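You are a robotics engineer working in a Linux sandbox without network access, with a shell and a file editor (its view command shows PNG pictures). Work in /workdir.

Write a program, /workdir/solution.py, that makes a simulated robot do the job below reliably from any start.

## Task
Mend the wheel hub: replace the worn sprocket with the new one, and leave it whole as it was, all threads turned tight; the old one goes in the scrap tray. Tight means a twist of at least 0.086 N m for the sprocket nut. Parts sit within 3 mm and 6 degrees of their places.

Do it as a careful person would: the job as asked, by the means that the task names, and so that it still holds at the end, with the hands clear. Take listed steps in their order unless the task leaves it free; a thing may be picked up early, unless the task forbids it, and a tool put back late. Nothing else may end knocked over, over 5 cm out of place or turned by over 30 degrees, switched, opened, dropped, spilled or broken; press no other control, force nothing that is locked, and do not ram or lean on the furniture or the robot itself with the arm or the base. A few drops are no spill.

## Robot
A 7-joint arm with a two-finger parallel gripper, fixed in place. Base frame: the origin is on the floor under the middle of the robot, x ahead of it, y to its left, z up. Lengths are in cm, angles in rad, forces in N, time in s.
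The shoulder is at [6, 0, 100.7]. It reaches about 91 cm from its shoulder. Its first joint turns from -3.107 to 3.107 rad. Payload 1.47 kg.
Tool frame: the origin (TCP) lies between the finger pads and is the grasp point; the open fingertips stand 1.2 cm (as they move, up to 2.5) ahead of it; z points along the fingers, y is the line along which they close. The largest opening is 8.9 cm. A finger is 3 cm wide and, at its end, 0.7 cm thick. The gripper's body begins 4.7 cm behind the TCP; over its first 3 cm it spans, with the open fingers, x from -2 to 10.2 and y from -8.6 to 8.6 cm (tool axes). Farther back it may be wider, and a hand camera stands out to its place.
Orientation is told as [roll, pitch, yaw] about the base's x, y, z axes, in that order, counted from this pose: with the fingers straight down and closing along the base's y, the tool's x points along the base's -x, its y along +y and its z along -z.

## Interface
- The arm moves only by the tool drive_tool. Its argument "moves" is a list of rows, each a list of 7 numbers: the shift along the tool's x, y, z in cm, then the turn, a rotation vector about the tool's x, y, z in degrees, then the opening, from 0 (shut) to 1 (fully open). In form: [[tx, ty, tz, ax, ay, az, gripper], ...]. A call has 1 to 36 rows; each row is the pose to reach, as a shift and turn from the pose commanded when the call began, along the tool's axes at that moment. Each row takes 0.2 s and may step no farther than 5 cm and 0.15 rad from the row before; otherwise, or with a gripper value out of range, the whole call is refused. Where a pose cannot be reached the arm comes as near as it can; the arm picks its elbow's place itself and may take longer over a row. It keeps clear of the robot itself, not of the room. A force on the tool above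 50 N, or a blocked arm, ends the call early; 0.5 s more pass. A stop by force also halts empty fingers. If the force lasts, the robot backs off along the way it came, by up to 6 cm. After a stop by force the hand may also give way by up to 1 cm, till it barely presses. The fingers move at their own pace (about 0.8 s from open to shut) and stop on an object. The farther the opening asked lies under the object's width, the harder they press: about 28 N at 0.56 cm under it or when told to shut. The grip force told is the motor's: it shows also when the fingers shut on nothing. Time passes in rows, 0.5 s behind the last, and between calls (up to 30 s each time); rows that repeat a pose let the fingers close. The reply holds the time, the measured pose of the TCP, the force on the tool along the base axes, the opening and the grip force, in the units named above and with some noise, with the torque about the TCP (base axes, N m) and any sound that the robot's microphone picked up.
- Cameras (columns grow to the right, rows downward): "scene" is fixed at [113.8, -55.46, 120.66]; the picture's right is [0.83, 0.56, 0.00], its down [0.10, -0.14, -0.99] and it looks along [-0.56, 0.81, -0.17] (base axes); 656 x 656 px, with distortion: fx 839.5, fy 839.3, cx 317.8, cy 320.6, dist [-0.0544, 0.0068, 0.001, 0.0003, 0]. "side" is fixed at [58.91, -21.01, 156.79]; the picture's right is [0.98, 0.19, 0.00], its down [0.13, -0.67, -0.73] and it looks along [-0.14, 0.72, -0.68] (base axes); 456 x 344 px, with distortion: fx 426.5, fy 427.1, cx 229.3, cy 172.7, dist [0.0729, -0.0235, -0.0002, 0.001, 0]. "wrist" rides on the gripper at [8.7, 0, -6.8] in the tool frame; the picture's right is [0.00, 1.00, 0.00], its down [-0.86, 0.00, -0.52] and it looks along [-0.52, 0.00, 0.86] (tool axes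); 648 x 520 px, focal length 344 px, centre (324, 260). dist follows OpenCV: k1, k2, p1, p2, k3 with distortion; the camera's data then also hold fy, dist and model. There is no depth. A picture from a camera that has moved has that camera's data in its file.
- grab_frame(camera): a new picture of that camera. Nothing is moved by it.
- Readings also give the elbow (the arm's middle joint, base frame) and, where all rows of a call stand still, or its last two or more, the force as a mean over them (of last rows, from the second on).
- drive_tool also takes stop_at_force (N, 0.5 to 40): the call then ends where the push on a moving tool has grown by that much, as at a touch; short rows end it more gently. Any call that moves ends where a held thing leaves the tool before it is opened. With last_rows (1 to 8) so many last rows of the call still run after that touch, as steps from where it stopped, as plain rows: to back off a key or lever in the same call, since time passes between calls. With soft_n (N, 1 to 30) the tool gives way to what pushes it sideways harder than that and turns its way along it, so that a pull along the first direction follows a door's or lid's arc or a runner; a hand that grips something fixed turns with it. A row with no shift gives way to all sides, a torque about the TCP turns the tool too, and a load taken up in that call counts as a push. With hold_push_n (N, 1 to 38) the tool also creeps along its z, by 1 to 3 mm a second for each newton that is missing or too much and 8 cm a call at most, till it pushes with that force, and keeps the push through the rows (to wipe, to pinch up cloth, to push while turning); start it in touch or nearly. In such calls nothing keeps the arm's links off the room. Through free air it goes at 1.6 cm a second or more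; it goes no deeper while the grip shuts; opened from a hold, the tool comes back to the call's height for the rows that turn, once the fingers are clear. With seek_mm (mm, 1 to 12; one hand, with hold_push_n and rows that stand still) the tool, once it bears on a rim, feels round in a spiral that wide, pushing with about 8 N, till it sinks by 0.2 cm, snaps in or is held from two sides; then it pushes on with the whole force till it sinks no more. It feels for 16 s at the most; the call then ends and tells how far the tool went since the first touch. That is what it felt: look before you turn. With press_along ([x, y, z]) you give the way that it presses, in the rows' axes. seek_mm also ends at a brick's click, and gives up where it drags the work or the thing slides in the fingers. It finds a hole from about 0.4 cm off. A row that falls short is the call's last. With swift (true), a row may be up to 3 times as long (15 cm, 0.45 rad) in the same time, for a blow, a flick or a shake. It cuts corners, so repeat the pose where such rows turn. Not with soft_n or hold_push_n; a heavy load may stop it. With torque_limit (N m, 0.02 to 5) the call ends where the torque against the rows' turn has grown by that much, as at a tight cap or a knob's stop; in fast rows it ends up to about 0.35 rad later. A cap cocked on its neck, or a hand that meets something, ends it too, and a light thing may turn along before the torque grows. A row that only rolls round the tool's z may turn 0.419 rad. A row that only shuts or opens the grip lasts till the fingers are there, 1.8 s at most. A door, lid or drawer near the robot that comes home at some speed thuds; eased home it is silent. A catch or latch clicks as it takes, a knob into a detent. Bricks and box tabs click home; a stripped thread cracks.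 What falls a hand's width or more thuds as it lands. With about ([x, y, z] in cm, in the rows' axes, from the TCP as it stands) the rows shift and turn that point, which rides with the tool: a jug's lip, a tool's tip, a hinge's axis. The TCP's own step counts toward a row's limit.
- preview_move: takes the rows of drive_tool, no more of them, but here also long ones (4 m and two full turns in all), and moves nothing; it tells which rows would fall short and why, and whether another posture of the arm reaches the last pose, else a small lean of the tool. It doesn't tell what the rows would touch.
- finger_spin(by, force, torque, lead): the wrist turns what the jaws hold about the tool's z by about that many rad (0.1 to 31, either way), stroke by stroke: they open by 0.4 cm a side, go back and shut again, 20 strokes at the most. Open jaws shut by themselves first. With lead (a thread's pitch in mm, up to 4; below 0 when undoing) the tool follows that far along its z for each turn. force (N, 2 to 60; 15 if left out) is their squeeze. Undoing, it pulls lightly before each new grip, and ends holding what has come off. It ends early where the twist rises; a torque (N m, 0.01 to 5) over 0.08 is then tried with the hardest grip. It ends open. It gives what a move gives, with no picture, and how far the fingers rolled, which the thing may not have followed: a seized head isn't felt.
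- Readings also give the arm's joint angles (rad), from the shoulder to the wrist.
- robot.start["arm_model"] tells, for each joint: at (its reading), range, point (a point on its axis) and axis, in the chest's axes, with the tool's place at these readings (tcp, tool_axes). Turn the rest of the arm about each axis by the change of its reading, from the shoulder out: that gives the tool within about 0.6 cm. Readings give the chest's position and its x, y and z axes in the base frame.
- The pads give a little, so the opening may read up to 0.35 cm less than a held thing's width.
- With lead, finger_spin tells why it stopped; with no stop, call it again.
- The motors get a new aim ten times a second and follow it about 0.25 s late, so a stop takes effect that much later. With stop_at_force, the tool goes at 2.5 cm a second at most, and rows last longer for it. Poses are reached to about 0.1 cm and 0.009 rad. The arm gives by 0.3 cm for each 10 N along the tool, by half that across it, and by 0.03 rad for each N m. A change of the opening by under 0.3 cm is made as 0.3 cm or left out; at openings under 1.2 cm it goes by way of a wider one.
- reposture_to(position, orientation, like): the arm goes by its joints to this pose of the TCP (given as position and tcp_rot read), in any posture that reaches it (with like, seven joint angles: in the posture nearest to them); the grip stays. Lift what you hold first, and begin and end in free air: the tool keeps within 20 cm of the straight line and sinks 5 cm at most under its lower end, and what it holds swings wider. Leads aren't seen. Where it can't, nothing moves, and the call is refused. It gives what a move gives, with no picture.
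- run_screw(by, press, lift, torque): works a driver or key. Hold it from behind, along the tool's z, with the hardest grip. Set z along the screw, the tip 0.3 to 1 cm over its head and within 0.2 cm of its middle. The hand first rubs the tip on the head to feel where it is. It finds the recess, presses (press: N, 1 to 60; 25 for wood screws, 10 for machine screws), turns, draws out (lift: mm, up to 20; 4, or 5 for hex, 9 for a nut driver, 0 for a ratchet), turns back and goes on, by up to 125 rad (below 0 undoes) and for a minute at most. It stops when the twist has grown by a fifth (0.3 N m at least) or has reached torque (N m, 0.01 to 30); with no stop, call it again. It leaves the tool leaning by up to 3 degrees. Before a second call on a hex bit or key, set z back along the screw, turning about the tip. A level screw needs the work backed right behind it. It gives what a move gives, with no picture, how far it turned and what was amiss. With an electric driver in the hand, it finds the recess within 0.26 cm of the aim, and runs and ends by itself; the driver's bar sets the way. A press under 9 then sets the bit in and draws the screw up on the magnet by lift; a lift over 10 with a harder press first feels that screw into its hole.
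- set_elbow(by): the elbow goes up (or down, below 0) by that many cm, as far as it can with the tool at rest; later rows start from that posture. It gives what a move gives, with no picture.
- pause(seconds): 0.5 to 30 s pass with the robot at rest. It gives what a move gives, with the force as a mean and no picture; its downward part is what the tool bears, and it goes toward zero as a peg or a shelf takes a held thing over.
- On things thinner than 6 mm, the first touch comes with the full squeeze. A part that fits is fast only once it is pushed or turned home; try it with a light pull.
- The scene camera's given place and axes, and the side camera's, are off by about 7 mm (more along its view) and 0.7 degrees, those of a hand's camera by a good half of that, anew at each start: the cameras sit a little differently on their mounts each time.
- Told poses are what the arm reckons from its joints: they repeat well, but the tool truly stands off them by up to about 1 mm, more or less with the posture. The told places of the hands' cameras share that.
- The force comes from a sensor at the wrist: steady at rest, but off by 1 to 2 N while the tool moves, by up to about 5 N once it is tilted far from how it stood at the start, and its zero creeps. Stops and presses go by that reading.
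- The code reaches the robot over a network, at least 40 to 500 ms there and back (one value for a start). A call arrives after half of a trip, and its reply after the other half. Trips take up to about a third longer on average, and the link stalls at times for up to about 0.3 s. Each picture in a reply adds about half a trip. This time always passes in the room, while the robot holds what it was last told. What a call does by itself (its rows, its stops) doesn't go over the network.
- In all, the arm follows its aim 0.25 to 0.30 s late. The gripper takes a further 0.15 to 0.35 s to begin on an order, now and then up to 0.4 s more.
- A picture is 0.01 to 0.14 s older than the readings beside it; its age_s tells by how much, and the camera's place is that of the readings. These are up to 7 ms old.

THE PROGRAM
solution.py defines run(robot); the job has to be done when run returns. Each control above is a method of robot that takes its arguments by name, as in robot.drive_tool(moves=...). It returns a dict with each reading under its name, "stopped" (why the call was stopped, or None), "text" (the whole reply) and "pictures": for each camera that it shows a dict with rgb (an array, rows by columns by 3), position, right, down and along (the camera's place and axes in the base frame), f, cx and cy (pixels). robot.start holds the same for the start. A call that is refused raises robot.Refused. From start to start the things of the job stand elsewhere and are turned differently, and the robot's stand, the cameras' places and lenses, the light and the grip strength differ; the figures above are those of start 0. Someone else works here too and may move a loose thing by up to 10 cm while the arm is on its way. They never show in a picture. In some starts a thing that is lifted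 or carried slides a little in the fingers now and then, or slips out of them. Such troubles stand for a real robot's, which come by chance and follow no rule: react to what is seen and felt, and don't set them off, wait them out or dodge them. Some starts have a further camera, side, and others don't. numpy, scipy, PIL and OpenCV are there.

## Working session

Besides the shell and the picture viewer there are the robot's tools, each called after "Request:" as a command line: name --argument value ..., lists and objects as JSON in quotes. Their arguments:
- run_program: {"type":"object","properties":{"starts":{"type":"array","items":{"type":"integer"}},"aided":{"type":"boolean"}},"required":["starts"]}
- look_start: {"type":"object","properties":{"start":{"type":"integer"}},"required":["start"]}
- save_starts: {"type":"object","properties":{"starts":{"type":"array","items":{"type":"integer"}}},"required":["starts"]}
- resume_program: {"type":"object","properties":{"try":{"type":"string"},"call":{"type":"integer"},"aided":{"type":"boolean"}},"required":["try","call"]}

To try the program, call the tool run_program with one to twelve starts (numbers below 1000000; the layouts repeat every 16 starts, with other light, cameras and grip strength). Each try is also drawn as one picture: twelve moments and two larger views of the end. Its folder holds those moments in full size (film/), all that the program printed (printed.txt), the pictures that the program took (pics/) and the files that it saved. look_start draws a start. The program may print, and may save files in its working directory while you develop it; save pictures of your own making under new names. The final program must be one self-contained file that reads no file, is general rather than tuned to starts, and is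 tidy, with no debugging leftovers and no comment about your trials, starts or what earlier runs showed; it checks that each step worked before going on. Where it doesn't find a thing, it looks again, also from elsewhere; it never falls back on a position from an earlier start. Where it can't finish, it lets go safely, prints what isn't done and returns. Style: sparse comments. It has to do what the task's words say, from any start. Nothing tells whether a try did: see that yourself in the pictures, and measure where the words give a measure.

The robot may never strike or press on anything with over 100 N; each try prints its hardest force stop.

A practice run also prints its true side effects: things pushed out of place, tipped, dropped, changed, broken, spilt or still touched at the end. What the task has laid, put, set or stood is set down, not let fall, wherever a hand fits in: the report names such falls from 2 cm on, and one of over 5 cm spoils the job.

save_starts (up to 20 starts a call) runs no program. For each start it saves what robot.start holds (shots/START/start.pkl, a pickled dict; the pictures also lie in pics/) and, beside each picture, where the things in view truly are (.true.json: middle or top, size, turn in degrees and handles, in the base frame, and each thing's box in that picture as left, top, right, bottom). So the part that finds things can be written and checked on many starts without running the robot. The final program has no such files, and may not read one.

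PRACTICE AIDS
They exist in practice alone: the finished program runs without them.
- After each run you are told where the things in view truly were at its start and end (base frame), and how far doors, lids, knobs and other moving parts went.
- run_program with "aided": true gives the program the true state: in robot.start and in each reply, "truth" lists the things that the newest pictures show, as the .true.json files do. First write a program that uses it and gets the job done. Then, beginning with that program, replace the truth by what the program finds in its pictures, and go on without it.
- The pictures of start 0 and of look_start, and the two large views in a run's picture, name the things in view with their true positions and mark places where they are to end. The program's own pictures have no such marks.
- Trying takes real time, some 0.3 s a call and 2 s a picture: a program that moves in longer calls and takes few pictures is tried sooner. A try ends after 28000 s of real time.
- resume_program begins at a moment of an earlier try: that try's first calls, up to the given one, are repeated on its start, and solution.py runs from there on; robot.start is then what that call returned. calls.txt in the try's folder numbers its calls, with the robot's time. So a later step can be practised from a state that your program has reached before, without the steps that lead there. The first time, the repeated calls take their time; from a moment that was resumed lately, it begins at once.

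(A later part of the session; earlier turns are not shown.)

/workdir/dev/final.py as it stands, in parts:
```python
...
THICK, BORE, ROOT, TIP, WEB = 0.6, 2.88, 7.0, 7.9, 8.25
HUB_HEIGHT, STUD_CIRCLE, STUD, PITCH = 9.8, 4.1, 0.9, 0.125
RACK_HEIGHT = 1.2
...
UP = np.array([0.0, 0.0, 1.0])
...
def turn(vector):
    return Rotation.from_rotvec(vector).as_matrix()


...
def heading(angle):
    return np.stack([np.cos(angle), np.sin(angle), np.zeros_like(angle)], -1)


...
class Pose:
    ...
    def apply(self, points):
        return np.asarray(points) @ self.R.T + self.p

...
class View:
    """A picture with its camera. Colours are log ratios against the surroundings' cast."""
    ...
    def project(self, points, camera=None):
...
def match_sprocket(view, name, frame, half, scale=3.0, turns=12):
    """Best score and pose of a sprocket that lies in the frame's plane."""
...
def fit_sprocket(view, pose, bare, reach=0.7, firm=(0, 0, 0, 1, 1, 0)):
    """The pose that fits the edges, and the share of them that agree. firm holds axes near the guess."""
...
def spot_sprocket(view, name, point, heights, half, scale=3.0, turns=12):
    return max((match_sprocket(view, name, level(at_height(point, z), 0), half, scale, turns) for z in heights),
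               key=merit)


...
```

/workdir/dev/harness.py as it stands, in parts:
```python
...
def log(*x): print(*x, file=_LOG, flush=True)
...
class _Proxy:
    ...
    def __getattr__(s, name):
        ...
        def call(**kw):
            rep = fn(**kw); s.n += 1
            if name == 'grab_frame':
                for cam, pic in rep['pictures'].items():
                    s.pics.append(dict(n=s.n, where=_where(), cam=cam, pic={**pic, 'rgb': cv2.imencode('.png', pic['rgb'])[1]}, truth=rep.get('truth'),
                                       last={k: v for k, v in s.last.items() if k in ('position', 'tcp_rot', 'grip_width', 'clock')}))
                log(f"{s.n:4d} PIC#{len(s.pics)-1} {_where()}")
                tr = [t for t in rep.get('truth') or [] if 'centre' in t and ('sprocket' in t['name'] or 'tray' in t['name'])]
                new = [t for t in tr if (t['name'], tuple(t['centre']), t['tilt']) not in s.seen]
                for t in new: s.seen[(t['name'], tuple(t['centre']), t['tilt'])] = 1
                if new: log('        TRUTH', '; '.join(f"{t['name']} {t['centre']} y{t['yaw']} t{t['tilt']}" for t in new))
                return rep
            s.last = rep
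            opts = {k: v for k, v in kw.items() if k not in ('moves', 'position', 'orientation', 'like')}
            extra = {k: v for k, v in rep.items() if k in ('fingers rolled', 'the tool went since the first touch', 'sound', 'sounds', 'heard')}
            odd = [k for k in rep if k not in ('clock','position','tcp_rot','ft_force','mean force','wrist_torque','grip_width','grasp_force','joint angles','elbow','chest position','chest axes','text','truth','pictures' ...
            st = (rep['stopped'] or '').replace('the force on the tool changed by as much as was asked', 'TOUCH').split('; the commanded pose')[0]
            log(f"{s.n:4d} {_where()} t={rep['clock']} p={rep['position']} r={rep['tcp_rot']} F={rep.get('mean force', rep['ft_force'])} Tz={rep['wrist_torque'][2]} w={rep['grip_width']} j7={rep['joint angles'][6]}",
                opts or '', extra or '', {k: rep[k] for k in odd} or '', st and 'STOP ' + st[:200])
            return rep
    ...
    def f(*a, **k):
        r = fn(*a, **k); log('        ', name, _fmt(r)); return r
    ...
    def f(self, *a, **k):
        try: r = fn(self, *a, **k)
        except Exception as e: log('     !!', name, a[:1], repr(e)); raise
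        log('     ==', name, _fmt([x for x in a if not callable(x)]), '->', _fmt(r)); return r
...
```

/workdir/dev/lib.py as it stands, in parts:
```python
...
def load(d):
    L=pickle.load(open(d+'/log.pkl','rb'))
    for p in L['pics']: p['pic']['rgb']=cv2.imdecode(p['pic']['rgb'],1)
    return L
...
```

Request:
run_program --starts '[224,225,226,227]' --aided true

```text
start 224: the program ran to its end; ended at 938 s after 151 calls; force stops 0; side effects: none; picture: runs/017_start224/film.png
truly, at the start (base frame, cm): new sprocket middle [52.7, 54.1, 81.5], turned 0.0 degrees; sprocket nut middle [62.4, 29.3, 90.3], turned -45.0 degrees; sprocket nut middle [58.3, 33.4, 90.3], turned -45.0 degrees; sprocket nut middle [54.2, 29.3, 90.3], turned -45.0 degrees; sprocket nut middle [58.3, 25.2, 90.3], turned -45.0 degrees; worn sprocket middle [58.3, 29.3, 89.5], turned -45.0 degrees; scrap tray top [38.5, 40.0, 80.4], turned -45.0 degrees; scrap tray middle [38.5, 40.0, 81.5], turned -45.0 degrees
truly, at the end (base frame, cm): new sprocket middle [52.7, 54.1, 81.5], turned 0.0 degrees; sprocket nut middle [71.2, 17.5, 80.5], turned -167.0 degrees; sprocket nut middle [60.2, 11.9, 80.5], turned 162.0 degrees; sprocket nut middle [64.3, 12.9, 80.5], turned 162.0 degrees; sprocket nut middle [68.0, 14.7, 80.5], turned 163.0 degrees; worn sprocket middle [53.3, 34.4, 86.3], turned -93.0 degrees; scrap tray top [37.9, 40.8, 80.4], turned -43.0 degrees; scrap tray middle [37.9, 40.8, 81.5], turned -43.0 degrees; sprocket rest middle [52.7, 54.1, 80.6], turned -45.0 degrees; wheel hub leaflet middle [76.4, 62.8, 93.3], turned -43.0 degrees
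^^^^^^^^^^^^
  File "solution.py", line 1039, in pick_sprocket
    if self.grip_sprocket(name):
       ~~~~~~~~~~~~~~~~~~^^^^^^
  File "solution.py", line 1014, in grip_sprocket
    pose = self.find_sprocket(name)
  File "solution.py", line 1211, in f
    try: r = fn(self, *a, **k)
             ~~^^^^^^^^^^^^^^^
  File "solution.py", line 704, in find_sprocket
    view = self.look_at(pose.p, 10)
  File "solution.py", line 605, in look_at
    self.travel(downward(point + height * UP, facing))
    ~~~~~~~~~~~^^^^^^^^^^^^^^^^^^^^^^^^^^^^^^^^^^^^^^^
  File "solution.py", line 602, in travel
    self.arm.travel(goal, self.top + 5.5)
    ~~~~~~~~~~~~~~~^^^^^^^^^^^^^^^^^^^^^^
  File "solution.py", line 522, in travel
    self.reach(goal)
    ~~~~~~~~~~^^^^^^
  File "solution.py", line 499, in reach
    raise Stuck("something is in the arm's way")
<run_path>.Stuck: something is in the arm's way

start 225: the program ran to its end; ended at 1117 s after 266 calls; force stops 0; side effects: none; picture: runs/017_start225/film.png
truly, at the start (base frame, cm): new sprocket middle [60.5, 1.2, 81.5], turned -43.0 degrees; sprocket nut middle [49.9, -23.4, 90.3], turned -90.0 degrees; sprocket nut middle [49.9, -17.6, 90.3], turned -90.0 degrees; sprocket nut middle [44.1, -17.6, 90.3], turned -90.0 degrees; sprocket nut middle [44.1, -23.4, 90.3], turned -90.0 degrees; worn sprocket middle [47.0, -20.5, 89.5], turned -90.0 degrees; scrap tray top [40.5, 1.0, 80.4], turned -90.0 degrees; scrap tray middle [40.5, 1.0, 81.5], turned -90.0 degrees
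truly, at the end (base frame, cm): new sprocket middle [60.5, 1.2, 81.5], turned -43.0 degrees; sprocket nut middle [46.8, -38.0, 80.5], turned 153.0 degrees; sprocket nut middle [35.4, -33.6, 80.5], turned 101.0 degrees; sprocket nut middle [38.7, -35.8, 80.5], turned 163.0 degrees; sprocket nut middle [42.7, -37.5, 80.5], turned 164.0 degrees; worn sprocket middle [43.0, -16.5, 87.7], turned -55.0 degrees; scrap tray top [40.6, 0.8, 80.4], turned -90.0 degrees
k (most recent call last):
  File "solution.py", line 1221, in run
    try: _run(p)
         ~~~~^^^
  File "solution.py", line 1244, in _exp
    job.deliver(name, place, arrived); log('DELIVERED', name)
    ~~~~~~~~~~~^^^^^^^^^^^^^^^^^^^^^^
  File "solution.py", line 1098, in deliver
    self.pick_sprocket(name)
    ~~~~~~~~~~~~~~~~~~^^^^^^
  File "solution.py", line 1211, in f
    try: r = fn(self, *a, **k)
             ~~^^^^^^^^^^^^^^^
  File "solution.py", line 1039, in pick_sprocket
    if self.grip_sprocket(name):
       ~~~~~~~~~~~~~~~~~~^^^^^^
  File "solution.py", line 1014, in grip_sprocket
    pose = self.find_sprocket(name)
  File "solution.py", line 1211, in f
    try: r = fn(self, *a, **k)
             ~~^^^^^^^^^^^^^^^
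  File "solution.py", line 710, in find_sprocket
    raise Stuck(f"the {name} sprocket can't be found")
<run_path>.Stuck: the worn sprocket can't be found

start 226: the program ran to its end; ended at 969 s after 189 calls; force stops 0; side effects: hub worn sprocket is still touched; picture: runs/017_start226/film.png
truly, at the start (base frame, cm): new sprocket middle [60.5, 11.0, 81.5], turned -45.0 degrees; sprocket nut middle [49.9, -13.4, 90.3], turned -90.0 degrees; sprocket nut middle [49.9, -7.6, 90.3], turned -90.0 degrees; sprocket nut middle [44.1, -7.6, 90.3], turned -90.0 degrees; sprocket nut middle [44.1, -13.4, 90.3], turned -90.0 degrees; worn sprocket middle [47.0, -10.5, 89.5], turned -90.0 degrees; scrap tray top [40.5, 11.0, 80.4], turned -90.0 degrees
truly, at the end (base frame, cm): new sprocket middle [60.5, 11.0, 81.5], turned -45.0 degrees; sprocket nut middle [45.5, -27.9, 80.5], turned 114.0 degrees; sprocket nut middle [34.5, -22.7, 80.5], turned 111.0 degrees; sprocket nut middle [37.7, -25.3, 80.5], turned 111.0 degrees; sprocket nut middle [41.5, -27.2, 80.5], turned 112.0 degrees; worn sprocket middle [42.8, -6.5, 87.7], turned -30.0 degrees; scrap tray top [40.4, 10.6, 80.4], turned -90.0 degrees; scrap tray middle [40.4, 10.6, 81.5], turned -90.0 degrees; sprocket rest middle [60.5, 11.0, 80.6], turned -90.0 degrees; wheel hub leaflet middle [83.4, -1.2, 93.3], turned -93.0 degrees
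^^^^^^^^^^^^
  File "solution.py", line 1039, in pick_sprocket
    if self.grip_sprocket(name):
       ~~~~~~~~~~~~~~~~~~^^^^^^
  File "solution.py", line 1014, in grip_sprocket
    pose = self.find_sprocket(name)
  File "solution.py", line 1211, in f
    try: r = fn(self, *a, **k)
             ~~^^^^^^^^^^^^^^^
  File "solution.py", line 704, in find_sprocket
    view = self.look_at(pose.p, 10)
  File "solution.py", line 605, in look_at
    self.travel(downward(point + height * UP, facing))
    ~~~~~~~~~~~^^^^^^^^^^^^^^^^^^^^^^^^^^^^^^^^^^^^^^^
  File "solution.py", line 602, in travel
    self.arm.travel(goal, self.top + 5.5)
    ~~~~~~~~~~~~~~~^^^^^^^^^^^^^^^^^^^^^^
  File "solution.py", line 522, in travel
    self.reach(goal)
    ~~~~~~~~~~^^^^^^
  File "solution.py", line 499, in reach
    raise Stuck("something is in the arm's way")
<run_path>.Stuck: something is in the arm's way

start 227: the program ran to its end; ended at 1034 s after 211 calls; force stops 0; side effects: none; picture: runs/017_start227/film.png
truly, at the start (base frame, cm): new sprocket middle [56.2, 43.5, 81.5], turned 0.0 degrees; sprocket nut middle [66.0, 18.8, 90.3], turned -45.0 degrees; sprocket nut middle [61.9, 22.9, 90.3], turned -45.0 degrees; sprocket nut middle [57.8, 18.8, 90.3], turned -45.0 degrees; sprocket nut middle [61.9, 14.7, 90.3], turned -45.0 degrees; worn sprocket middle [61.9, 18.8, 89.5], turned -45.0 degrees; scrap tray top [42.1, 29.4, 80.4], turned -45.0 degrees; scrap tray middle [42.1, 29.4, 81.5], turned -45.0 degrees; sprocket rest middle [56.2, 43.5, 80.6], turned -45.0 degrees
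truly, at the end (base frame, cm): new sprocket middle [56.2, 43.5, 81.5], turned 0.0 degrees; sprocket nut middle [73.9, 6.1, 80.5], turned -145.0 degrees; sprocket nut middle [62.5, 1.3, 80.5], turned -149.0 degrees; sprocket nut middle [66.6, 1.9, 80.5], turned -148.0 degrees; sprocket nut middle [70.4, 3.5, 80.5], turned -147.0 degrees; worn sprocket middle [56.1, 18.9, 87.7], turned -70.0 degrees; scrap tray top [43.3, 29.5, 80.4], turned -40.0 degrees
k (most recent call last):
  File "solution.py", line 1221, in run
    try: _run(p)
         ~~~~^^^
  File "solution.py", line 1244, in _exp
    job.deliver(name, place, arrived); log('DELIVERED', name)
    ~~~~~~~~~~~^^^^^^^^^^^^^^^^^^^^^^
  File "solution.py", line 1098, in deliver
    self.pick_sprocket(name)
    ~~~~~~~~~~~~~~~~~~^^^^^^
  File "solution.py", line 1211, in f
    try: r = fn(self, *a, **k)
             ~~^^^^^^^^^^^^^^^
  File "solution.py", line 1039, in pick_sprocket
    if self.grip_sprocket(name):
       ~~~~~~~~~~~~~~~~~~^^^^^^
  File "solution.py", line 1014, in grip_sprocket
    pose = self.find_sprocket(name)
  File "solution.py", line 1211, in f
    try: r = fn(self, *a, **k)
             ~~^^^^^^^^^^^^^^^
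  File "solution.py", line 710, in find_sprocket
    raise Stuck(f"the {name} sprocket can't be found")
<run_path>.Stuck: the worn sprocket can't be found
```

```bash
cd /workdir; for s in 224 225 226 227; do echo "== $s"; grep -A2 "DROP\|RECOVERED" runs/017_start$s/log.txt | grep "DROP\|RECOV\|TRUTH" | sed 's/  */ /g' | cut -c1-150; done
cat > dev/t_scene.py <<'EOF'
import pickle, cv2, numpy as np, sys
sys.path.insert(0,'dev')
from final import *
tiles=[]
for run in sys.argv[2:]:
    d=pickle.load(open(f'runs/{run}/log.pkl','rb'))
    hub=d['hub'][0]
    for p in d['pics']:
        if p['cam']=='scene':
            pic={**p['pic'],'rgb':cv2.imdecode(p['pic']['rgb'],1)}
            v=View(pic); u,w=v.project(hub-[0,0,4]).astype(int)
            im=cv2.copyMakeBorder(pic['rgb'],200,200,200,200,0)[w+200-90:w+200+90,u+200-130:u+200+130]
            im=cv2.resize(im,None,fx=1.4,fy=1.4,interpolation=cv2.INTER_CUBIC)
            cv2.putText(im,run[-3:],(4,16),0,0.5,(255,255,0),1); tiles.append(im)
while len(tiles)%4: tiles.append(tiles[0]*0)
cv2.imwrite(sys.argv[1],np.vstack([np.hstack(tiles[i:i+4]) for i in range(0,len(tiles),4)])[...,::-1])
EOF
python3 dev/t_scene.py /tmp/m.png 017_start224 017_start225 017_start226 017_start227
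```

```text
== 224
RECOVERED
DROP worn 0 5.9
 TRUTH worn sprocket [53.0, 32.4, 88.3] y-68.0 t44; scrap tray [38.4, 40.1, 81.5] y-45.0 t0
== 225
RECOVERED
DROP worn 0 15.2
 TRUTH worn sprocket [42.2, -5.8, 82.6] y-77.0 t14
RECOVERED
DROP worn 1 7.3
 TRUTH worn sprocket [43.8, -12.9, 86.8] y-100.0 t37; scrap tray [40.5, 0.8, 81.5] y-90.0 t0
RECOVERED
DROP worn 2 10.9
 TRUTH worn sprocket [41.6, -5.8, 82.6] y-140.0 t14; scrap tray [40.6, 0.8, 81.5] y-90.0 t0
RECOVERED
DROP worn 3 4.8
 TRUTH worn sprocket [44.2, -15.8, 87.9] y-78.0 t41
== 226
RECOVERED
DROP worn 0 9.5
 TRUTH worn sprocket [39.9, 10.1, 80.7] y-107.0 t0; scrap tray [40.4, 10.6, 81.5] y-90.0 t0
RECOVERED
DROP worn 1 9.8
 TRUTH worn sprocket [40.6, 7.7, 82.1] y-100.0 t10
RECOVERED
DROP worn 2 13.5
 TRUTH worn sprocket [42.0, 5.9, 82.3] y-113.0 t12
RECOVERED
DROP worn 3 5.9
 TRUTH worn sprocket [43.4, -6.1, 87.8] y-41.0 t40
== 227
RECOVERED
DROP worn 0 7.0
 TRUTH worn sprocket [47.1, 25.7, 82.5] y-59.0 t13; scrap tray [42.1, 29.3, 81.5] y-45.0 t0
RECOVERED
DROP worn 1 9.7
 TRUTH worn sprocket [46.1, 26.0, 82.2] y-29.0 t11; scrap tray [43.3, 29.5, 81.5] y-40.0 t0
RECOVERED
DROP worn 2 15.5
 TRUTH worn sprocket [48.2, 26.2, 82.4] y-70.0 t13
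RECOVERED
DROP worn 3 4.8
 TRUTH worn sprocket [56.1, 18.9, 87.7] y-70.0 t41
```

View /tmp/m.png

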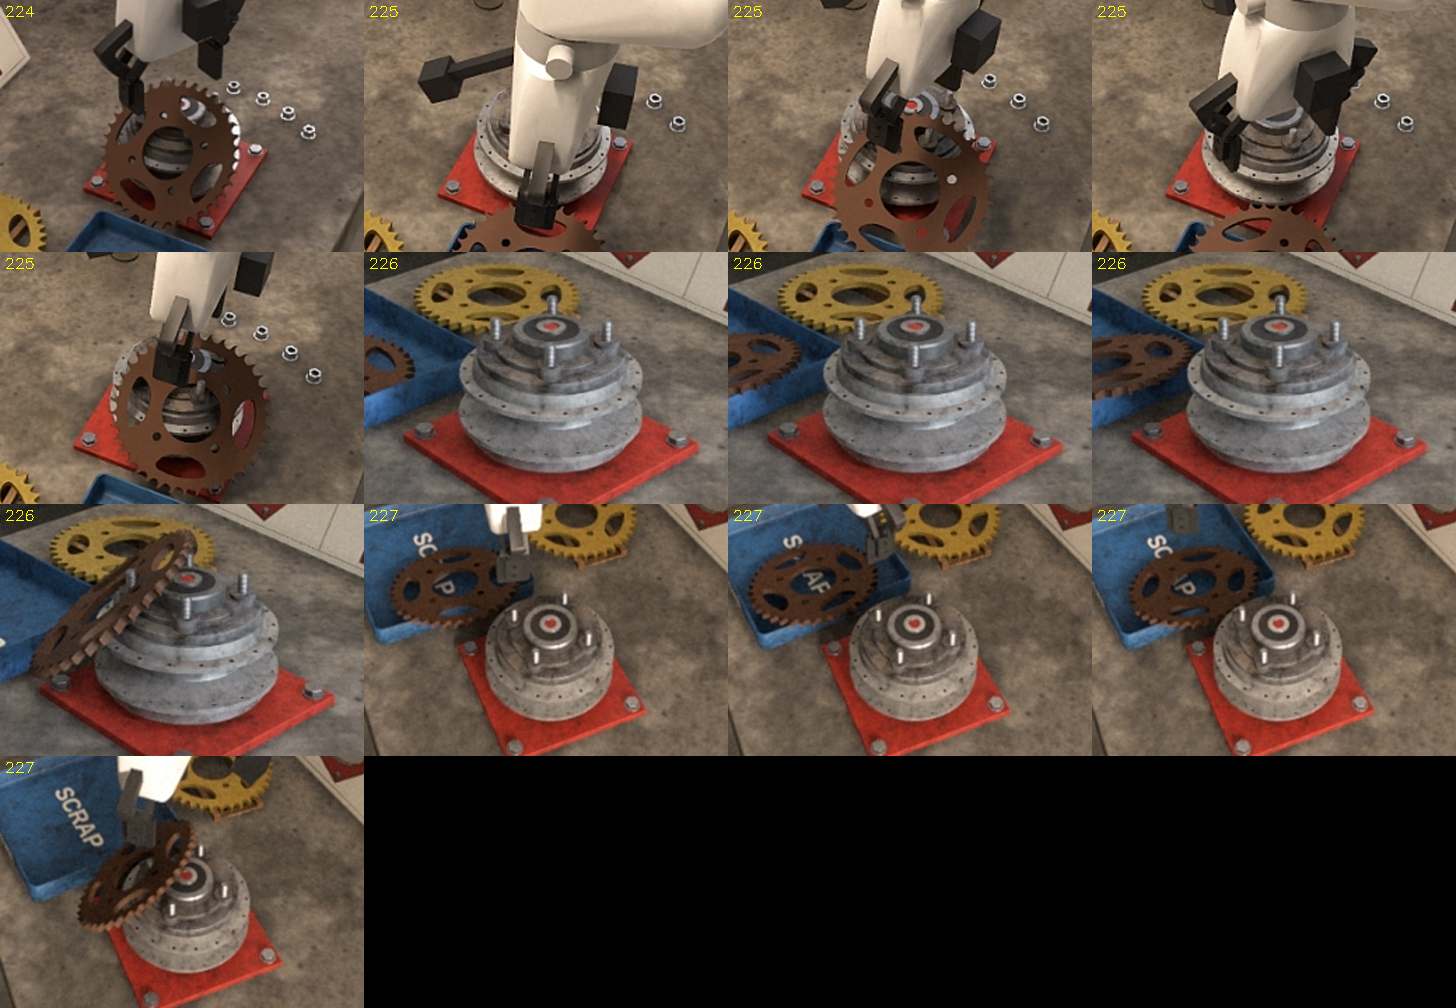

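```bash
cd /workdir; cat > dev/t_tilt.py <<'EOF'
import pickle, cv2, numpy as np, sys, time
sys.path.insert(0,'dev')
from final import *
np.set_printoptions(precision=2, suppress=True)
LEANS = [turn(tilt * heading(angle)) for tilt, count in ((0.35, 6), (0.7, 12), (1.0, 12)) for angle in np.arange(count) * 2 * np.pi / count]
for run in sys.argv[1:]:
    d=pickle.load(open(f'runs/{run}/log.pkl','rb')); hub=d['hub'][0]; bench=hub[2]-HUB_HEIGHT
    heights = bench + np.array([THICK, THICK + RACK_HEIGHT, 3.2, HUB_HEIGHT, HUB_HEIGHT + 1.5])
    for i,p in enumerate(d['pics']):
        if p['cam']!='wrist' or 'find_sprocket' not in p['where']+' find_sprocket'*('look' in p['where']): continue
        t=[t for t in p['truth'] or [] if t['name']=='worn sprocket']
        if not t or t[0]['tilt']<20: continue
        v=View({**p['pic'],'rgb':cv2.imdecode(p['pic']['rgb'],1)},d['mount'],d['cast'])
        t0=time.time()
        s,pose=spot_sprocket(v,'worn',hub,heights,35); f,sh=fit_sprocket(v,pose,True)
        ray=pose.p-v.camera.p
        ms=sorted((match_sprocket(v,'worn',Pose(v.camera.p+ray*(z-v.camera.p[2])/ray[2],R),16) for z in bench+np.arange(2,12,2.0) for R in LEANS),key=merit)[::-1]
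        fs=[fit_sprocket(v,m[1],True) for m in ms[:4]]
        b=max(fs,key=lambda f:f[1])
        print(run[-3:],i,'cam z %.0f'%v.camera.p[2],t[0]['centre'],t[0]['tilt'],'| level %.2f sh %.2f'%(s,sh),pose.p,'| tilt %.2f'%ms[0][0],'sh',np.array([f[1] for f in fs]),b[0].p,'%.0f'%np.degrees(b[0].tilt),'%.1fs'%(time.time()-t0))
EOF
python3 dev/t_tilt.py 017_start224 017_start225 017_start226 017_start227
```

```text
224 25 cam z 116 [53.0, 32.4, 88.3] 44 | level 0.48 sh 0.81 [52.   31.3  83.23] | tilt 0.76 sh [0.8  0.81 0.8  0.8 ] [52.92 32.43 88.6 ] 44 2.8s
224 26 cam z 99 [53.4, 33.8, 87.1] 42 | level 0.50 sh 0.12 [49.   22.97 80.63] | tilt 0.62 sh [0.76 0.75 0.76 0.76] [53.31 33.9  87.38] 42 2.9s
224 27 cam z 120 [53.3, 34.4, 86.3] 52 | level 0.21 sh 0.00 [53.   34.63 80.63] | tilt 0.41 sh [0.16 0.15 0.18 0.17] [53.73 34.33 88.37] 57 2.9s
224 28 cam z 120 [53.3, 34.4, 86.3] 52 | level 0.58 sh 0.26 [53.67 32.63 81.83] | tilt 0.75 sh [0.78 0.78 0.77 0.77] [53.21 34.5  86.55] 53 2.8s
224 29 cam z 98 [53.3, 34.4, 86.3] 52 | level 0.36 sh 0.10 [45.33 22.63 80.63] | tilt 0.49 sh [0. 0. 0. 0.] [41.44 18.56 76.14] 40 2.8s
224 30 cam z 120 [53.3, 34.4, 86.3] 52 | level 0.26 sh 0.13 [58.67 29.97 91.33] | tilt 0.37 sh [0.18 0.2  0.3  0.14] [53.28 34.45 86.73] 52 3.1s
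224 31 cam z 120 [53.3, 34.4, 86.3] 52 | level 0.16 sh 0.00 [53.67 31.3  80.63] | tilt 0.25 sh [0. 0. 0. 0.] [50.26 36.38 73.46] 57 2.6s
224 32 cam z 121 [53.3, 34.4, 86.3] 52 | level 0.56 sh 0.31 [53.33 31.63 80.63] | tilt 0.76 sh [0.74 0.73 0.72 0.73] [53.21 34.54 86.58] 52 2.8s
225 29 cam z 117 [43.8, -12.9, 86.8] 37 | level 0.51 sh 0.66 [ 42.03 -12.47  80.69] | tilt 0.79 sh [0.66 0.68 0.68 0.66] [ 43.86 -12.73  87.18] 37 2.7s
225 30 cam z 98 [43.7, -12.6, 86.8] 31 | level 0.45 sh 0.09 [ 36.03 -19.47  80.69] | tilt 0.55 sh [0.64 0.63 0.64 0.63] [ 43.59 -12.51  87.09] 31 2.8s
225 31 cam z 121 [43.7, -12.6, 86.8] 31 | level 0.68 sh 0.60 [ 43.7  -12.8   83.29] | tilt 0.73 sh [0.61 0.61 0.63 0.64] [ 43.65 -12.47  87.22] 31 2.7s
225 32 cam z 100 [43.7, -12.6, 86.8] 31 | level 0.41 sh 0.69 [ 42.03 -12.14  83.29] | tilt 0.60 sh [0.68 0.68 0.68 0.68] [ 43.62 -12.54  87.11] 31 2.8s
225 33 cam z 98 [43.7, -12.6, 86.8] 31 | level 0.43 sh 0.12 [ 39.7  -16.8   81.89] | tilt 0.75 sh [0.73 0.74 0.73 0.72] [ 43.59 -12.51  87.09] 31 2.9s
225 34 cam z 114 [43.7, -12.6, 86.8] 31 | level 0.62 sh 0.74 [ 42.7  -12.8   83.29] | tilt 0.76 sh [0.74 0.74 0.73 0.74] [ 43.67 -12.51  87.11] 31 2.8s
225 35 cam z 99 [43.7, -12.6, 86.8] 31 | level 0.41 sh 0.10 [ 36.36 -19.47  80.69] | tilt 0.56 sh [0.7  0.68 0.68 0.7 ] [ 43.61 -12.52  87.07] 31 2.9s
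225 36 cam z 118 [43.7, -12.6, 86.8] 31 | level 0.57 sh 0.54 [ 43.36 -13.14  83.29] | tilt 0.62 sh [0.26 0.26 0.55 0.56] [ 43.67 -12.49  87.15] 31 3.0s
225 37 cam z 100 [43.7, -12.6, 86.8] 31 | level 0.41 sh 0.66 [ 42.03 -12.14  83.29] | tilt 0.60 sh [0.66 0.68 0.62 0.66] [ 43.6  -12.53  87.06] 31 2.9s
225 38 cam z 98 [43.7, -12.6, 86.8] 31 | level 0.44 sh 0.16 [ 39.7  -16.8   81.89] | tilt 0.74 sh [0.69 0.71 0.71 0.71] [ 43.6  -12.5   87.08] 31 2.9s
225 39 cam z 114 [43.7, -12.6, 86.8] 31 | level 0.63 sh 0.77 [ 42.7  -12.8   83.29] | tilt 0.76 sh [0.75 0.76 0.77 0.76] [ 43.64 -12.52  87.03] 31 2.9s
225 40 cam z 100 [43.7, -12.6, 86.8] 31 | level 0.41 sh 0.72 [ 42.36 -12.14  83.29] | tilt 0.61 sh [0.73 0.72 0.7  0.72] [ 43.6  -12.52  87.08] 31 2.9s
225 41 cam z 98 [43.7, -12.6, 86.8] 31 | level 0.44 sh 0.15 [ 39.7  -16.8   81.89] | tilt 0.74 sh [0.77 0.77 0.78 0.78] [ 43.61 -12.48  87.09] 31 2.9s
225 42 cam z 114 [44.0, -12.7, 86.8] 32 | level 0.60 sh 0.74 [ 43.03 -12.8   83.29] | tilt 0.75 sh [0.74 0.76 0.76 0.74] [ 43.95 -12.53  87.07] 32 2.9s
225 43 cam z 100 [44.0, -12.7, 86.8] 32 | level 0.41 sh 0.73 [ 42.7  -12.47  83.29] | tilt 0.64 sh [0.71 0.7  0.72 0.71] [ 43.92 -12.54  87.1 ] 32 3.0s
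225 44 cam z 97 [44.0, -12.7, 86.8] 32 | level 0.43 sh 0.21 [ 38.03 -25.14  83.29] | tilt 0.71 sh [0.71 0.72 0.72 0.72] [ 43.92 -12.52  87.09] 32 3.0s
225 50 cam z 117 [44.2, -15.8, 87.9] 41 | level 0.39 sh 0.23 [ 42.7  -14.8   83.29] | tilt 0.77 sh [0.65 0.65 0.64 0.64] [ 44.12 -15.7   88.29] 41 3.0s
225 51 cam z 100 [44.2, -15.8, 87.9] 41 | level 0.31 sh 0.12 [ 42.7  -14.47  81.89] | tilt 0.72 sh [0.55 0.53 0.11 0.12] [ 44.06 -15.69  88.24] 41 3.0s
225 52 cam z 121 [44.2, -15.8, 87.9] 41 | level 0.55 sh 0.62 [ 44.03 -16.14  81.89] | tilt 0.73 sh [0.61 0.62 0.62 0.19] [ 44.07 -15.68  88.28] 41 3.0s
225 53 cam z 99 [43.2, -16.1, 87.9] 38 | level 0.25 sh 0.07 [ 48.03 -21.14  89.89] | tilt 0.36 sh [0.09 0.1  0.12 0.1 ] [ 38.06 -14.39  81.83] 32 3.1s
225 54 cam z 121 [43.2, -16.3, 87.7] 42 | level 0.40 sh 0.62 [ 40.03 -18.14  80.69] | tilt 0.73 sh [0.62 0.6  0.61 0.62] [ 43.36 -15.96  88.61] 43 2.9s
225 55 cam z 98 [43.2, -16.2, 87.8] 40 | level 0.27 sh 0.05 [ 47.36 -21.8   89.89] | tilt 0.33 sh [0.1  0.22 0.15 0.2 ] [ 38.5  -12.58  74.27] 54 3.1s
225 56 cam z 121 [43.2, -16.1, 87.8] 40 | level 0.32 sh 0.18 [ 42.36 -14.8   81.89] | tilt 0.63 sh [0.51 0.51 0.56 0.51] [ 43.09 -16.06  88.05] 40 2.9s
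225 57 cam z 99 [43.2, -16.1, 87.8] 40 | level 0.27 sh 0.10 [ 38.36 -16.14  81.89] | tilt 0.53 sh [0.43 0.44 0.11 0.  ] [ 43.05 -16.07  88.02] 40 2.9s
225 58 cam z 121 [43.2, -16.1, 87.8] 40 | level 0.32 sh 0.18 [ 43.36 -16.8   80.69] | tilt 0.40 sh [0.2  0.18 0.2  0.19] [ 43.26 -16.23  82.61] 44 2.9s
225 59 cam z 99 [43.0, -16.0, 88.2] 33 | level 0.27 sh 0.15 [ 39.03 -11.14  80.69] | tilt 0.44 sh [0.12 0.22 0.14 0.11] [ 39.46 -14.17  84.18] 53 3.0s
225 60 cam z 121 [43.0, -16.5, 87.7] 44 | level 0.28 sh 0.07 [ 38.36 -18.47  80.69] | tilt 0.63 sh [0.57 0.56 0.56 0.55] [ 43.19 -16.16  88.39] 44 2.8s
225 61 cam z 121 [43.0, -16.5, 87.7] 44 | level 0.27 sh 0.12 [ 46.7  -21.8   89.89] | tilt 0.39 sh [0.26 0.23 0.18 0.16] [ 42.73 -12.91  83.51] 39 2.9s
226 37 cam z 117 [43.4, -6.1, 87.8] 40 | level 0.40 sh 0.20 [39.95 -6.87 80.61] | tilt 0.72 sh [0.73 0.72 0.71 0.72] [43.39 -5.96 88.03] 40 2.7s
226 38 cam z 98 [43.2, -6.0, 88.1] 34 | level 0.33 sh 0.07 [ 42.62 -10.54  80.61] | tilt 0.46 sh [0.61 0.   0.12 0.  ] [43.12 -5.88 88.45] 34 2.8s
226 39 cam z 121 [43.2, -6.3, 87.8] 42 | level 0.53 sh 0.24 [42.62 -7.21 80.61] | tilt 0.70 sh [0.69 0.7  0.69 0.69] [43.19 -6.12 88.1 ] 43 2.7s
227 37 cam z 116 [56.1, 18.9, 87.7] 41 | level 0.35 sh 0.23 [53.53 17.4  81.79] | tilt 0.78 sh [0.73 0.73 0.72 0.72] [55.74 18.89 87.98] 41 2.7s
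227 38 cam z 100 [56.1, 18.9, 87.7] 41 | level 0.32 sh 0.00 [54.53  9.73 80.59] | tilt 0.69 sh [0.68 0.68 0.12 0.  ] [55.74 18.88 87.97] 41 2.9s
227 39 cam z 120 [56.1, 18.9, 87.7] 41 | level 0.56 sh 0.74 [56.19 18.4  81.79] | tilt 0.81 sh [0.74 0.74 0.74 0.3 ] [55.75 18.91 88.06] 41 2.9s
227 40 cam z 98 [56.0, 18.9, 87.8] 39 | level 0.27 sh 0.07 [62.53 20.4  89.79] | tilt 0.32 sh [0.17 0.09 0.11 0.14] [54.18 18.06 85.72] 42 3.1s
227 41 cam z 120 [56.1, 18.9, 87.7] 40 | level 0.40 sh 0.19 [54.19 16.4  80.59] | tilt 0.81 sh [0.82 0.82 0.82 0.82] [55.76 18.91 87.98] 40 2.9s
227 42 cam z 97 [56.1, 18.9, 87.7] 40 | level 0.31 sh 0.12 [53.86  8.73 80.59] | tilt 0.63 sh [0.52 0.1  0.12 0.12] [55.69 18.88 87.97] 40 3.1s
227 43 cam z 120 [56.1, 18.9, 87.7] 40 | level 0.30 sh 0.07 [52.53 19.4  80.59] | tilt 0.73 sh [0.66 0.66 0.66 0.68] [55.79 18.83 88.11] 41 3.0s
227 44 cam z 97 [56.1, 18.9, 87.7] 40 | level 0.32 sh 0.00 [53.53 14.07 80.59] | tilt 0.67 sh [0.6  0.12 0.   0.  ] [55.72 18.88 87.97] 40 3.1s
227 45 cam z 120 [56.1, 18.9, 87.7] 40 | level 0.36 sh 0.19 [56.86 18.73 83.19] | tilt 0.39 sh [0.34 0.34 0.34 0.26] [55.68 18.9  88.26] 41 2.9s
227 46 cam z 100 [56.1, 18.9, 87.7] 40 | level 0.27 sh 0.06 [62.86 19.4  89.79] | tilt 0.31 sh [0.19 0.11 0.07 0.22] [49.53  5.91 76.59] 35 3.0s
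227 47 cam z 121 [56.1, 18.9, 87.7] 40 | level 0.35 sh 0.18 [54.53 12.73 80.59] | tilt 0.80 sh [0.8  0.79 0.8  0.8 ] [55.78 18.88 87.97] 40 2.6s
227 48 cam z 97 [56.1, 18.9, 87.7] 40 | level 0.28 sh 0.06 [52.19 23.73 80.59] | tilt 0.40 sh [0.1  0.85 0.08 0.99] [-369.85   17.8  -610.15] 63 3.4s
227 49 cam z 121 [56.1, 18.9, 87.7] 40 | level 0.27 sh 0.00 [62.19 17.4  89.79] | tilt 0.39 sh [0.26 0.29 0.27 0.15] [53.26 21.16 83.45] 44 3.0s
```

```bash
cd /workdir; awk '/DROP worn 1/{f=1} /DROP worn 2/{f=0} f' runs/017_start225/log.txt | grep -v "PIC\|spot_spr\|travel/\|fit_spr" | sed -e "s/{'stop_at_force': \([0-9.]*\)}/feel\1/; s/stopped in //; s/  */ /g" | cut -c1-170 | head -50
```

```text
DROP worn 1 7.3
 TRUTH worn sprocket [43.8, -12.9, 86.8] y-100.0 t37; scrap tray [40.5, 0.8, 81.5] y-90.0 t0
 TRUTH worn sprocket [43.7, -12.6, 86.8] y-97.0 t31
 == find_sprocket (worn) -> Pose([ 43.68 -12.46 87.1 ], yaw 82.7, tilt 31.0)
 154 pick_sprocket/grip_sprocket/reach/move t=941.3 p=[43.17, -11.53, 88.8] r=[0.499, 0.237, -3.14] F=[-0.6, -0.4, -0.1] Tz=0.03 w=8.89 j7=0.565 
 155 pick_sprocket/grip_sprocket/reach/move t=942.6 p=[43.26, -11.47, 88.84] r=[0.499, 0.237, -3.138] F=[-0.2, -0.4, -0.4] Tz=0.02 w=8.89 j7=0.565 
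 156 f/pick_sprocket/grip_sprocket/move t=945.1 p=[43.49, -11.98, 87.89] r=[0.501, 0.237, -3.14] F=[-0.6, -0.4, -0.1] Tz=0.02 w=8.89 j7=0.6 feel3 STOP row 9: TOUCH
 157 pick_sprocket/grip_sprocket/shift/move t=946.3 p=[43.47, -11.98, 88.04] r=[0.499, 0.237, -3.138] F=[-0.5, -0.5, -0.5] Tz=0.03 w=8.89 j7=0.593 
 158 f/pick_sprocket/jaws t=948.5 p=[43.47, -11.98, 88.04] r=[0.499, 0.237, -3.138] F=[-0.52, -0.38, -0.55] Tz=0.02 w=8.89 j7=0.593 
 159 f/pick_sprocket/shift/move t=950.4 p=[43.44, -11.98, 92.03] r=[0.499, 0.237, -3.14] F=[-0.4, -0.6, -0.6] Tz=0.02 w=8.89 j7=0.449 
 == find_sprocket (worn) -> Pose([ 43.657 -12.449 87.047], yaw 82.8, tilt 30.9)
 175 pick_sprocket/grip_sprocket/reach/move t=971.0 p=[43.22, -11.5, 88.81] r=[0.49, 0.239, 3.138] F=[-0.4, -0.3, -0.6] Tz=0.01 w=8.89 j7=0.555 
 176 f/pick_sprocket/grip_sprocket/move t=973.5 p=[43.45, -11.96, 87.93] r=[0.49, 0.239, 3.138] F=[-0.2, -0.2, 0.0] Tz=0.01 w=8.89 j7=0.588 feel3 STOP row 9: TOUCH
 177 pick_sprocket/grip_sprocket/shift/move t=974.7 p=[43.47, -11.95, 88.04] r=[0.49, 0.239, 3.138] F=[-0.4, -0.2, -0.5] Tz=0.02 w=8.89 j7=0.583 
 178 f/pick_sprocket/jaws t=976.9 p=[43.47, -11.95, 88.03] r=[0.49, 0.239, 3.14] F=[-0.42, -0.22, -0.42] Tz=0.03 w=8.89 j7=0.583 
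 179 f/pick_sprocket/shift/move t=978.8 p=[43.42, -11.89, 92.03] r=[0.49, 0.239, 3.14] F=[-0.6, -0.3, -0.7] Tz=0.02 w=8.89 j7=0.44 
 == find_sprocket (worn) -> Pose([ 43.658 -12.447 87.073], yaw 82.7, tilt 31.0)
 189 pick_sprocket/grip_sprocket/reach/move t=991.3 p=[43.29, -11.51, 88.75] r=[0.498, 0.243, -3.142] F=[-0.4, -0.6, -0.5] Tz=0.03 w=8.89 j7=0.567 
 190 f/pick_sprocket/grip_sprocket/move t=993.9 p=[43.48, -11.97, 87.93] r=[0.499, 0.242, -3.14] F=[-0.6, -0.5, 0.0] Tz=0.02 w=8.89 j7=0.599 feel3 STOP row 9: TOUCH
 191 pick_sprocket/grip_sprocket/shift/move t=995.0 p=[43.5, -11.99, 88.03] r=[0.497, 0.242, -3.14] F=[-0.2, -0.5, -0.4] Tz=0.01 w=8.89 j7=0.592 
 192 pick_sprocket/grip_sprocket/grasp/jaws t=998.5 p=[43.51, -12.05, 88.77] r=[0.499, 0.246, 3.14] F=[-5.23, -0.5, 9.26] Tz=-0.11 w=7.28 j7=0.572 
 193 f/pick_sprocket/jaws t=1002.4 p=[43.46, -12.29, 89.17] r=[0.504, 0.253, 3.135] F=[-0.36, -0.54, -0.31] Tz=0.01 w=8.89 j7=0.569 
 194 f/pick_sprocket/shift/move t=1004.3 p=[43.54, -12.01, 92.0] r=[0.494, 0.239, 3.14] F=[-0.3, -0.8, -0.6] Tz=0.04 w=8.89 j7=0.436 
 TRUTH worn sprocket [44.0, -12.7, 86.8] y-99.0 t32
 == find_sprocket (worn) -> Pose([ 43.981 -12.464 87.09 ], yaw 80.7, tilt 32.1)
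 204 pick_sprocket/grip_sprocket/reach/move t=1016.7 p=[43.61, -11.51, 88.83] r=[0.525, 0.227, 3.11] F=[-0.3, -0.5, -0.4] Tz=0.01 w=8.89 j7=0.621 
 205 f/pick_sprocket/grip_sprocket/move t=1019.3 p=[43.78, -12.0, 87.81] r=[0.525, 0.227, 3.11] F=[-0.6, 0.0, 0.1] Tz=0.0 w=8.89 j7=0.658 feel3 STOP row 10: TOUCH
 206 pick_sprocket/grip_sprocket/shift/move t=1020.5 p=[43.79, -12.03, 87.93] r=[0.525, 0.229, 3.11] F=[-0.1, -0.7, -0.3] Tz=-0.01 w=8.89 j7=0.653 
 207 pick_sprocket/grip_sprocket/grasp/jaws t=1023.1 p=[43.77, -11.91, 88.07] r=[0.531, 0.229, 3.119] F=[-2.12, 1.32, 1.75] Tz=-0.01 w=8.27 j7=0.649 
 208 f/pick_sprocket/shift/move t=1026.5 p=[43.79, -12.05, 90.12] r=[0.524, 0.227, 3.119] F=[-0.5, -0.8, -5.7] Tz=0.03 w=8.27 j7=0.559 feel15 
 == pick_sprocket (worn) -> None
RECOVERED
 211 jaws t=1032.6 p=[43.91, -10.09, 93.66] r=[-0.005, 0.0, 2.48] F=[-0.06, -0.75, -1.28] Tz=-0.01 w=8.89 j7=0.403 
 212 shift/move t=1034.6 p=[43.89, -10.08, 97.66] r=[-0.005, 0.0, 2.48] F=[-0.3, -0.4, -0.3] Tz=-0.02 w=8.89 j7=0.405 
```

```bash
cd /workdir; cat > /tmp/ov.py <<'EOF'
import pickle, cv2, numpy as np, sys
sys.path.insert(0,'dev')
from final import *
d=pickle.load(open('runs/017_start226/log.pkl','rb')); hub=d['hub'][0]
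ps=[p for p in d['pics'] if p['cam']=='scene']
p=ps[0]; pic={**p['pic'],'rgb':cv2.imdecode(p['pic']['rgb'],1)}
v=View(pic); S=4
H=Pose(*d['hub'])
c=v.project(hub-[0,0,3]); o=(c-[90,70]).astype(int)
im=cv2.resize(pic['rgb'][o[1]:o[1]+150,o[0]:o[0]+180],None,fx=S,fy=S,interpolation=cv2.INTER_CUBIC)
def draw(im,off):
    for r,z,col in ((2.88,0.7,(255,0,0)),(4.9,-0.6,(0,255,0)),(5.9,-1.5,(0,0,255)),(7.0,-3.5,(255,255,0))):
        uv=(v.project(hub+[0,0,z]+r*heading(np.arange(0,6.3,0.15)))-o+0.5+off)*S
        for q in uv.astype(int): cv2.circle(im,tuple(map(int,q)),1,col,-1)
    for k in range(4):
        q=((v.project(H.apply(STUD_CIRCLE*heading(np.array(np.pi/4+k*np.pi/2)))+0.9*UP)-o+0.5+off)*S).astype(int); cv2.circle(im,tuple(map(int,q)),3,(255,0,255),-1)
a=im.copy(); draw(a,np.array([float(sys.argv[1]),float(sys.argv[2])]))
cv2.imwrite('/tmp/m.png',a[...,::-1])
EOF
python3 /tmp/ov.py 0 0
```

```text
(no output)
```

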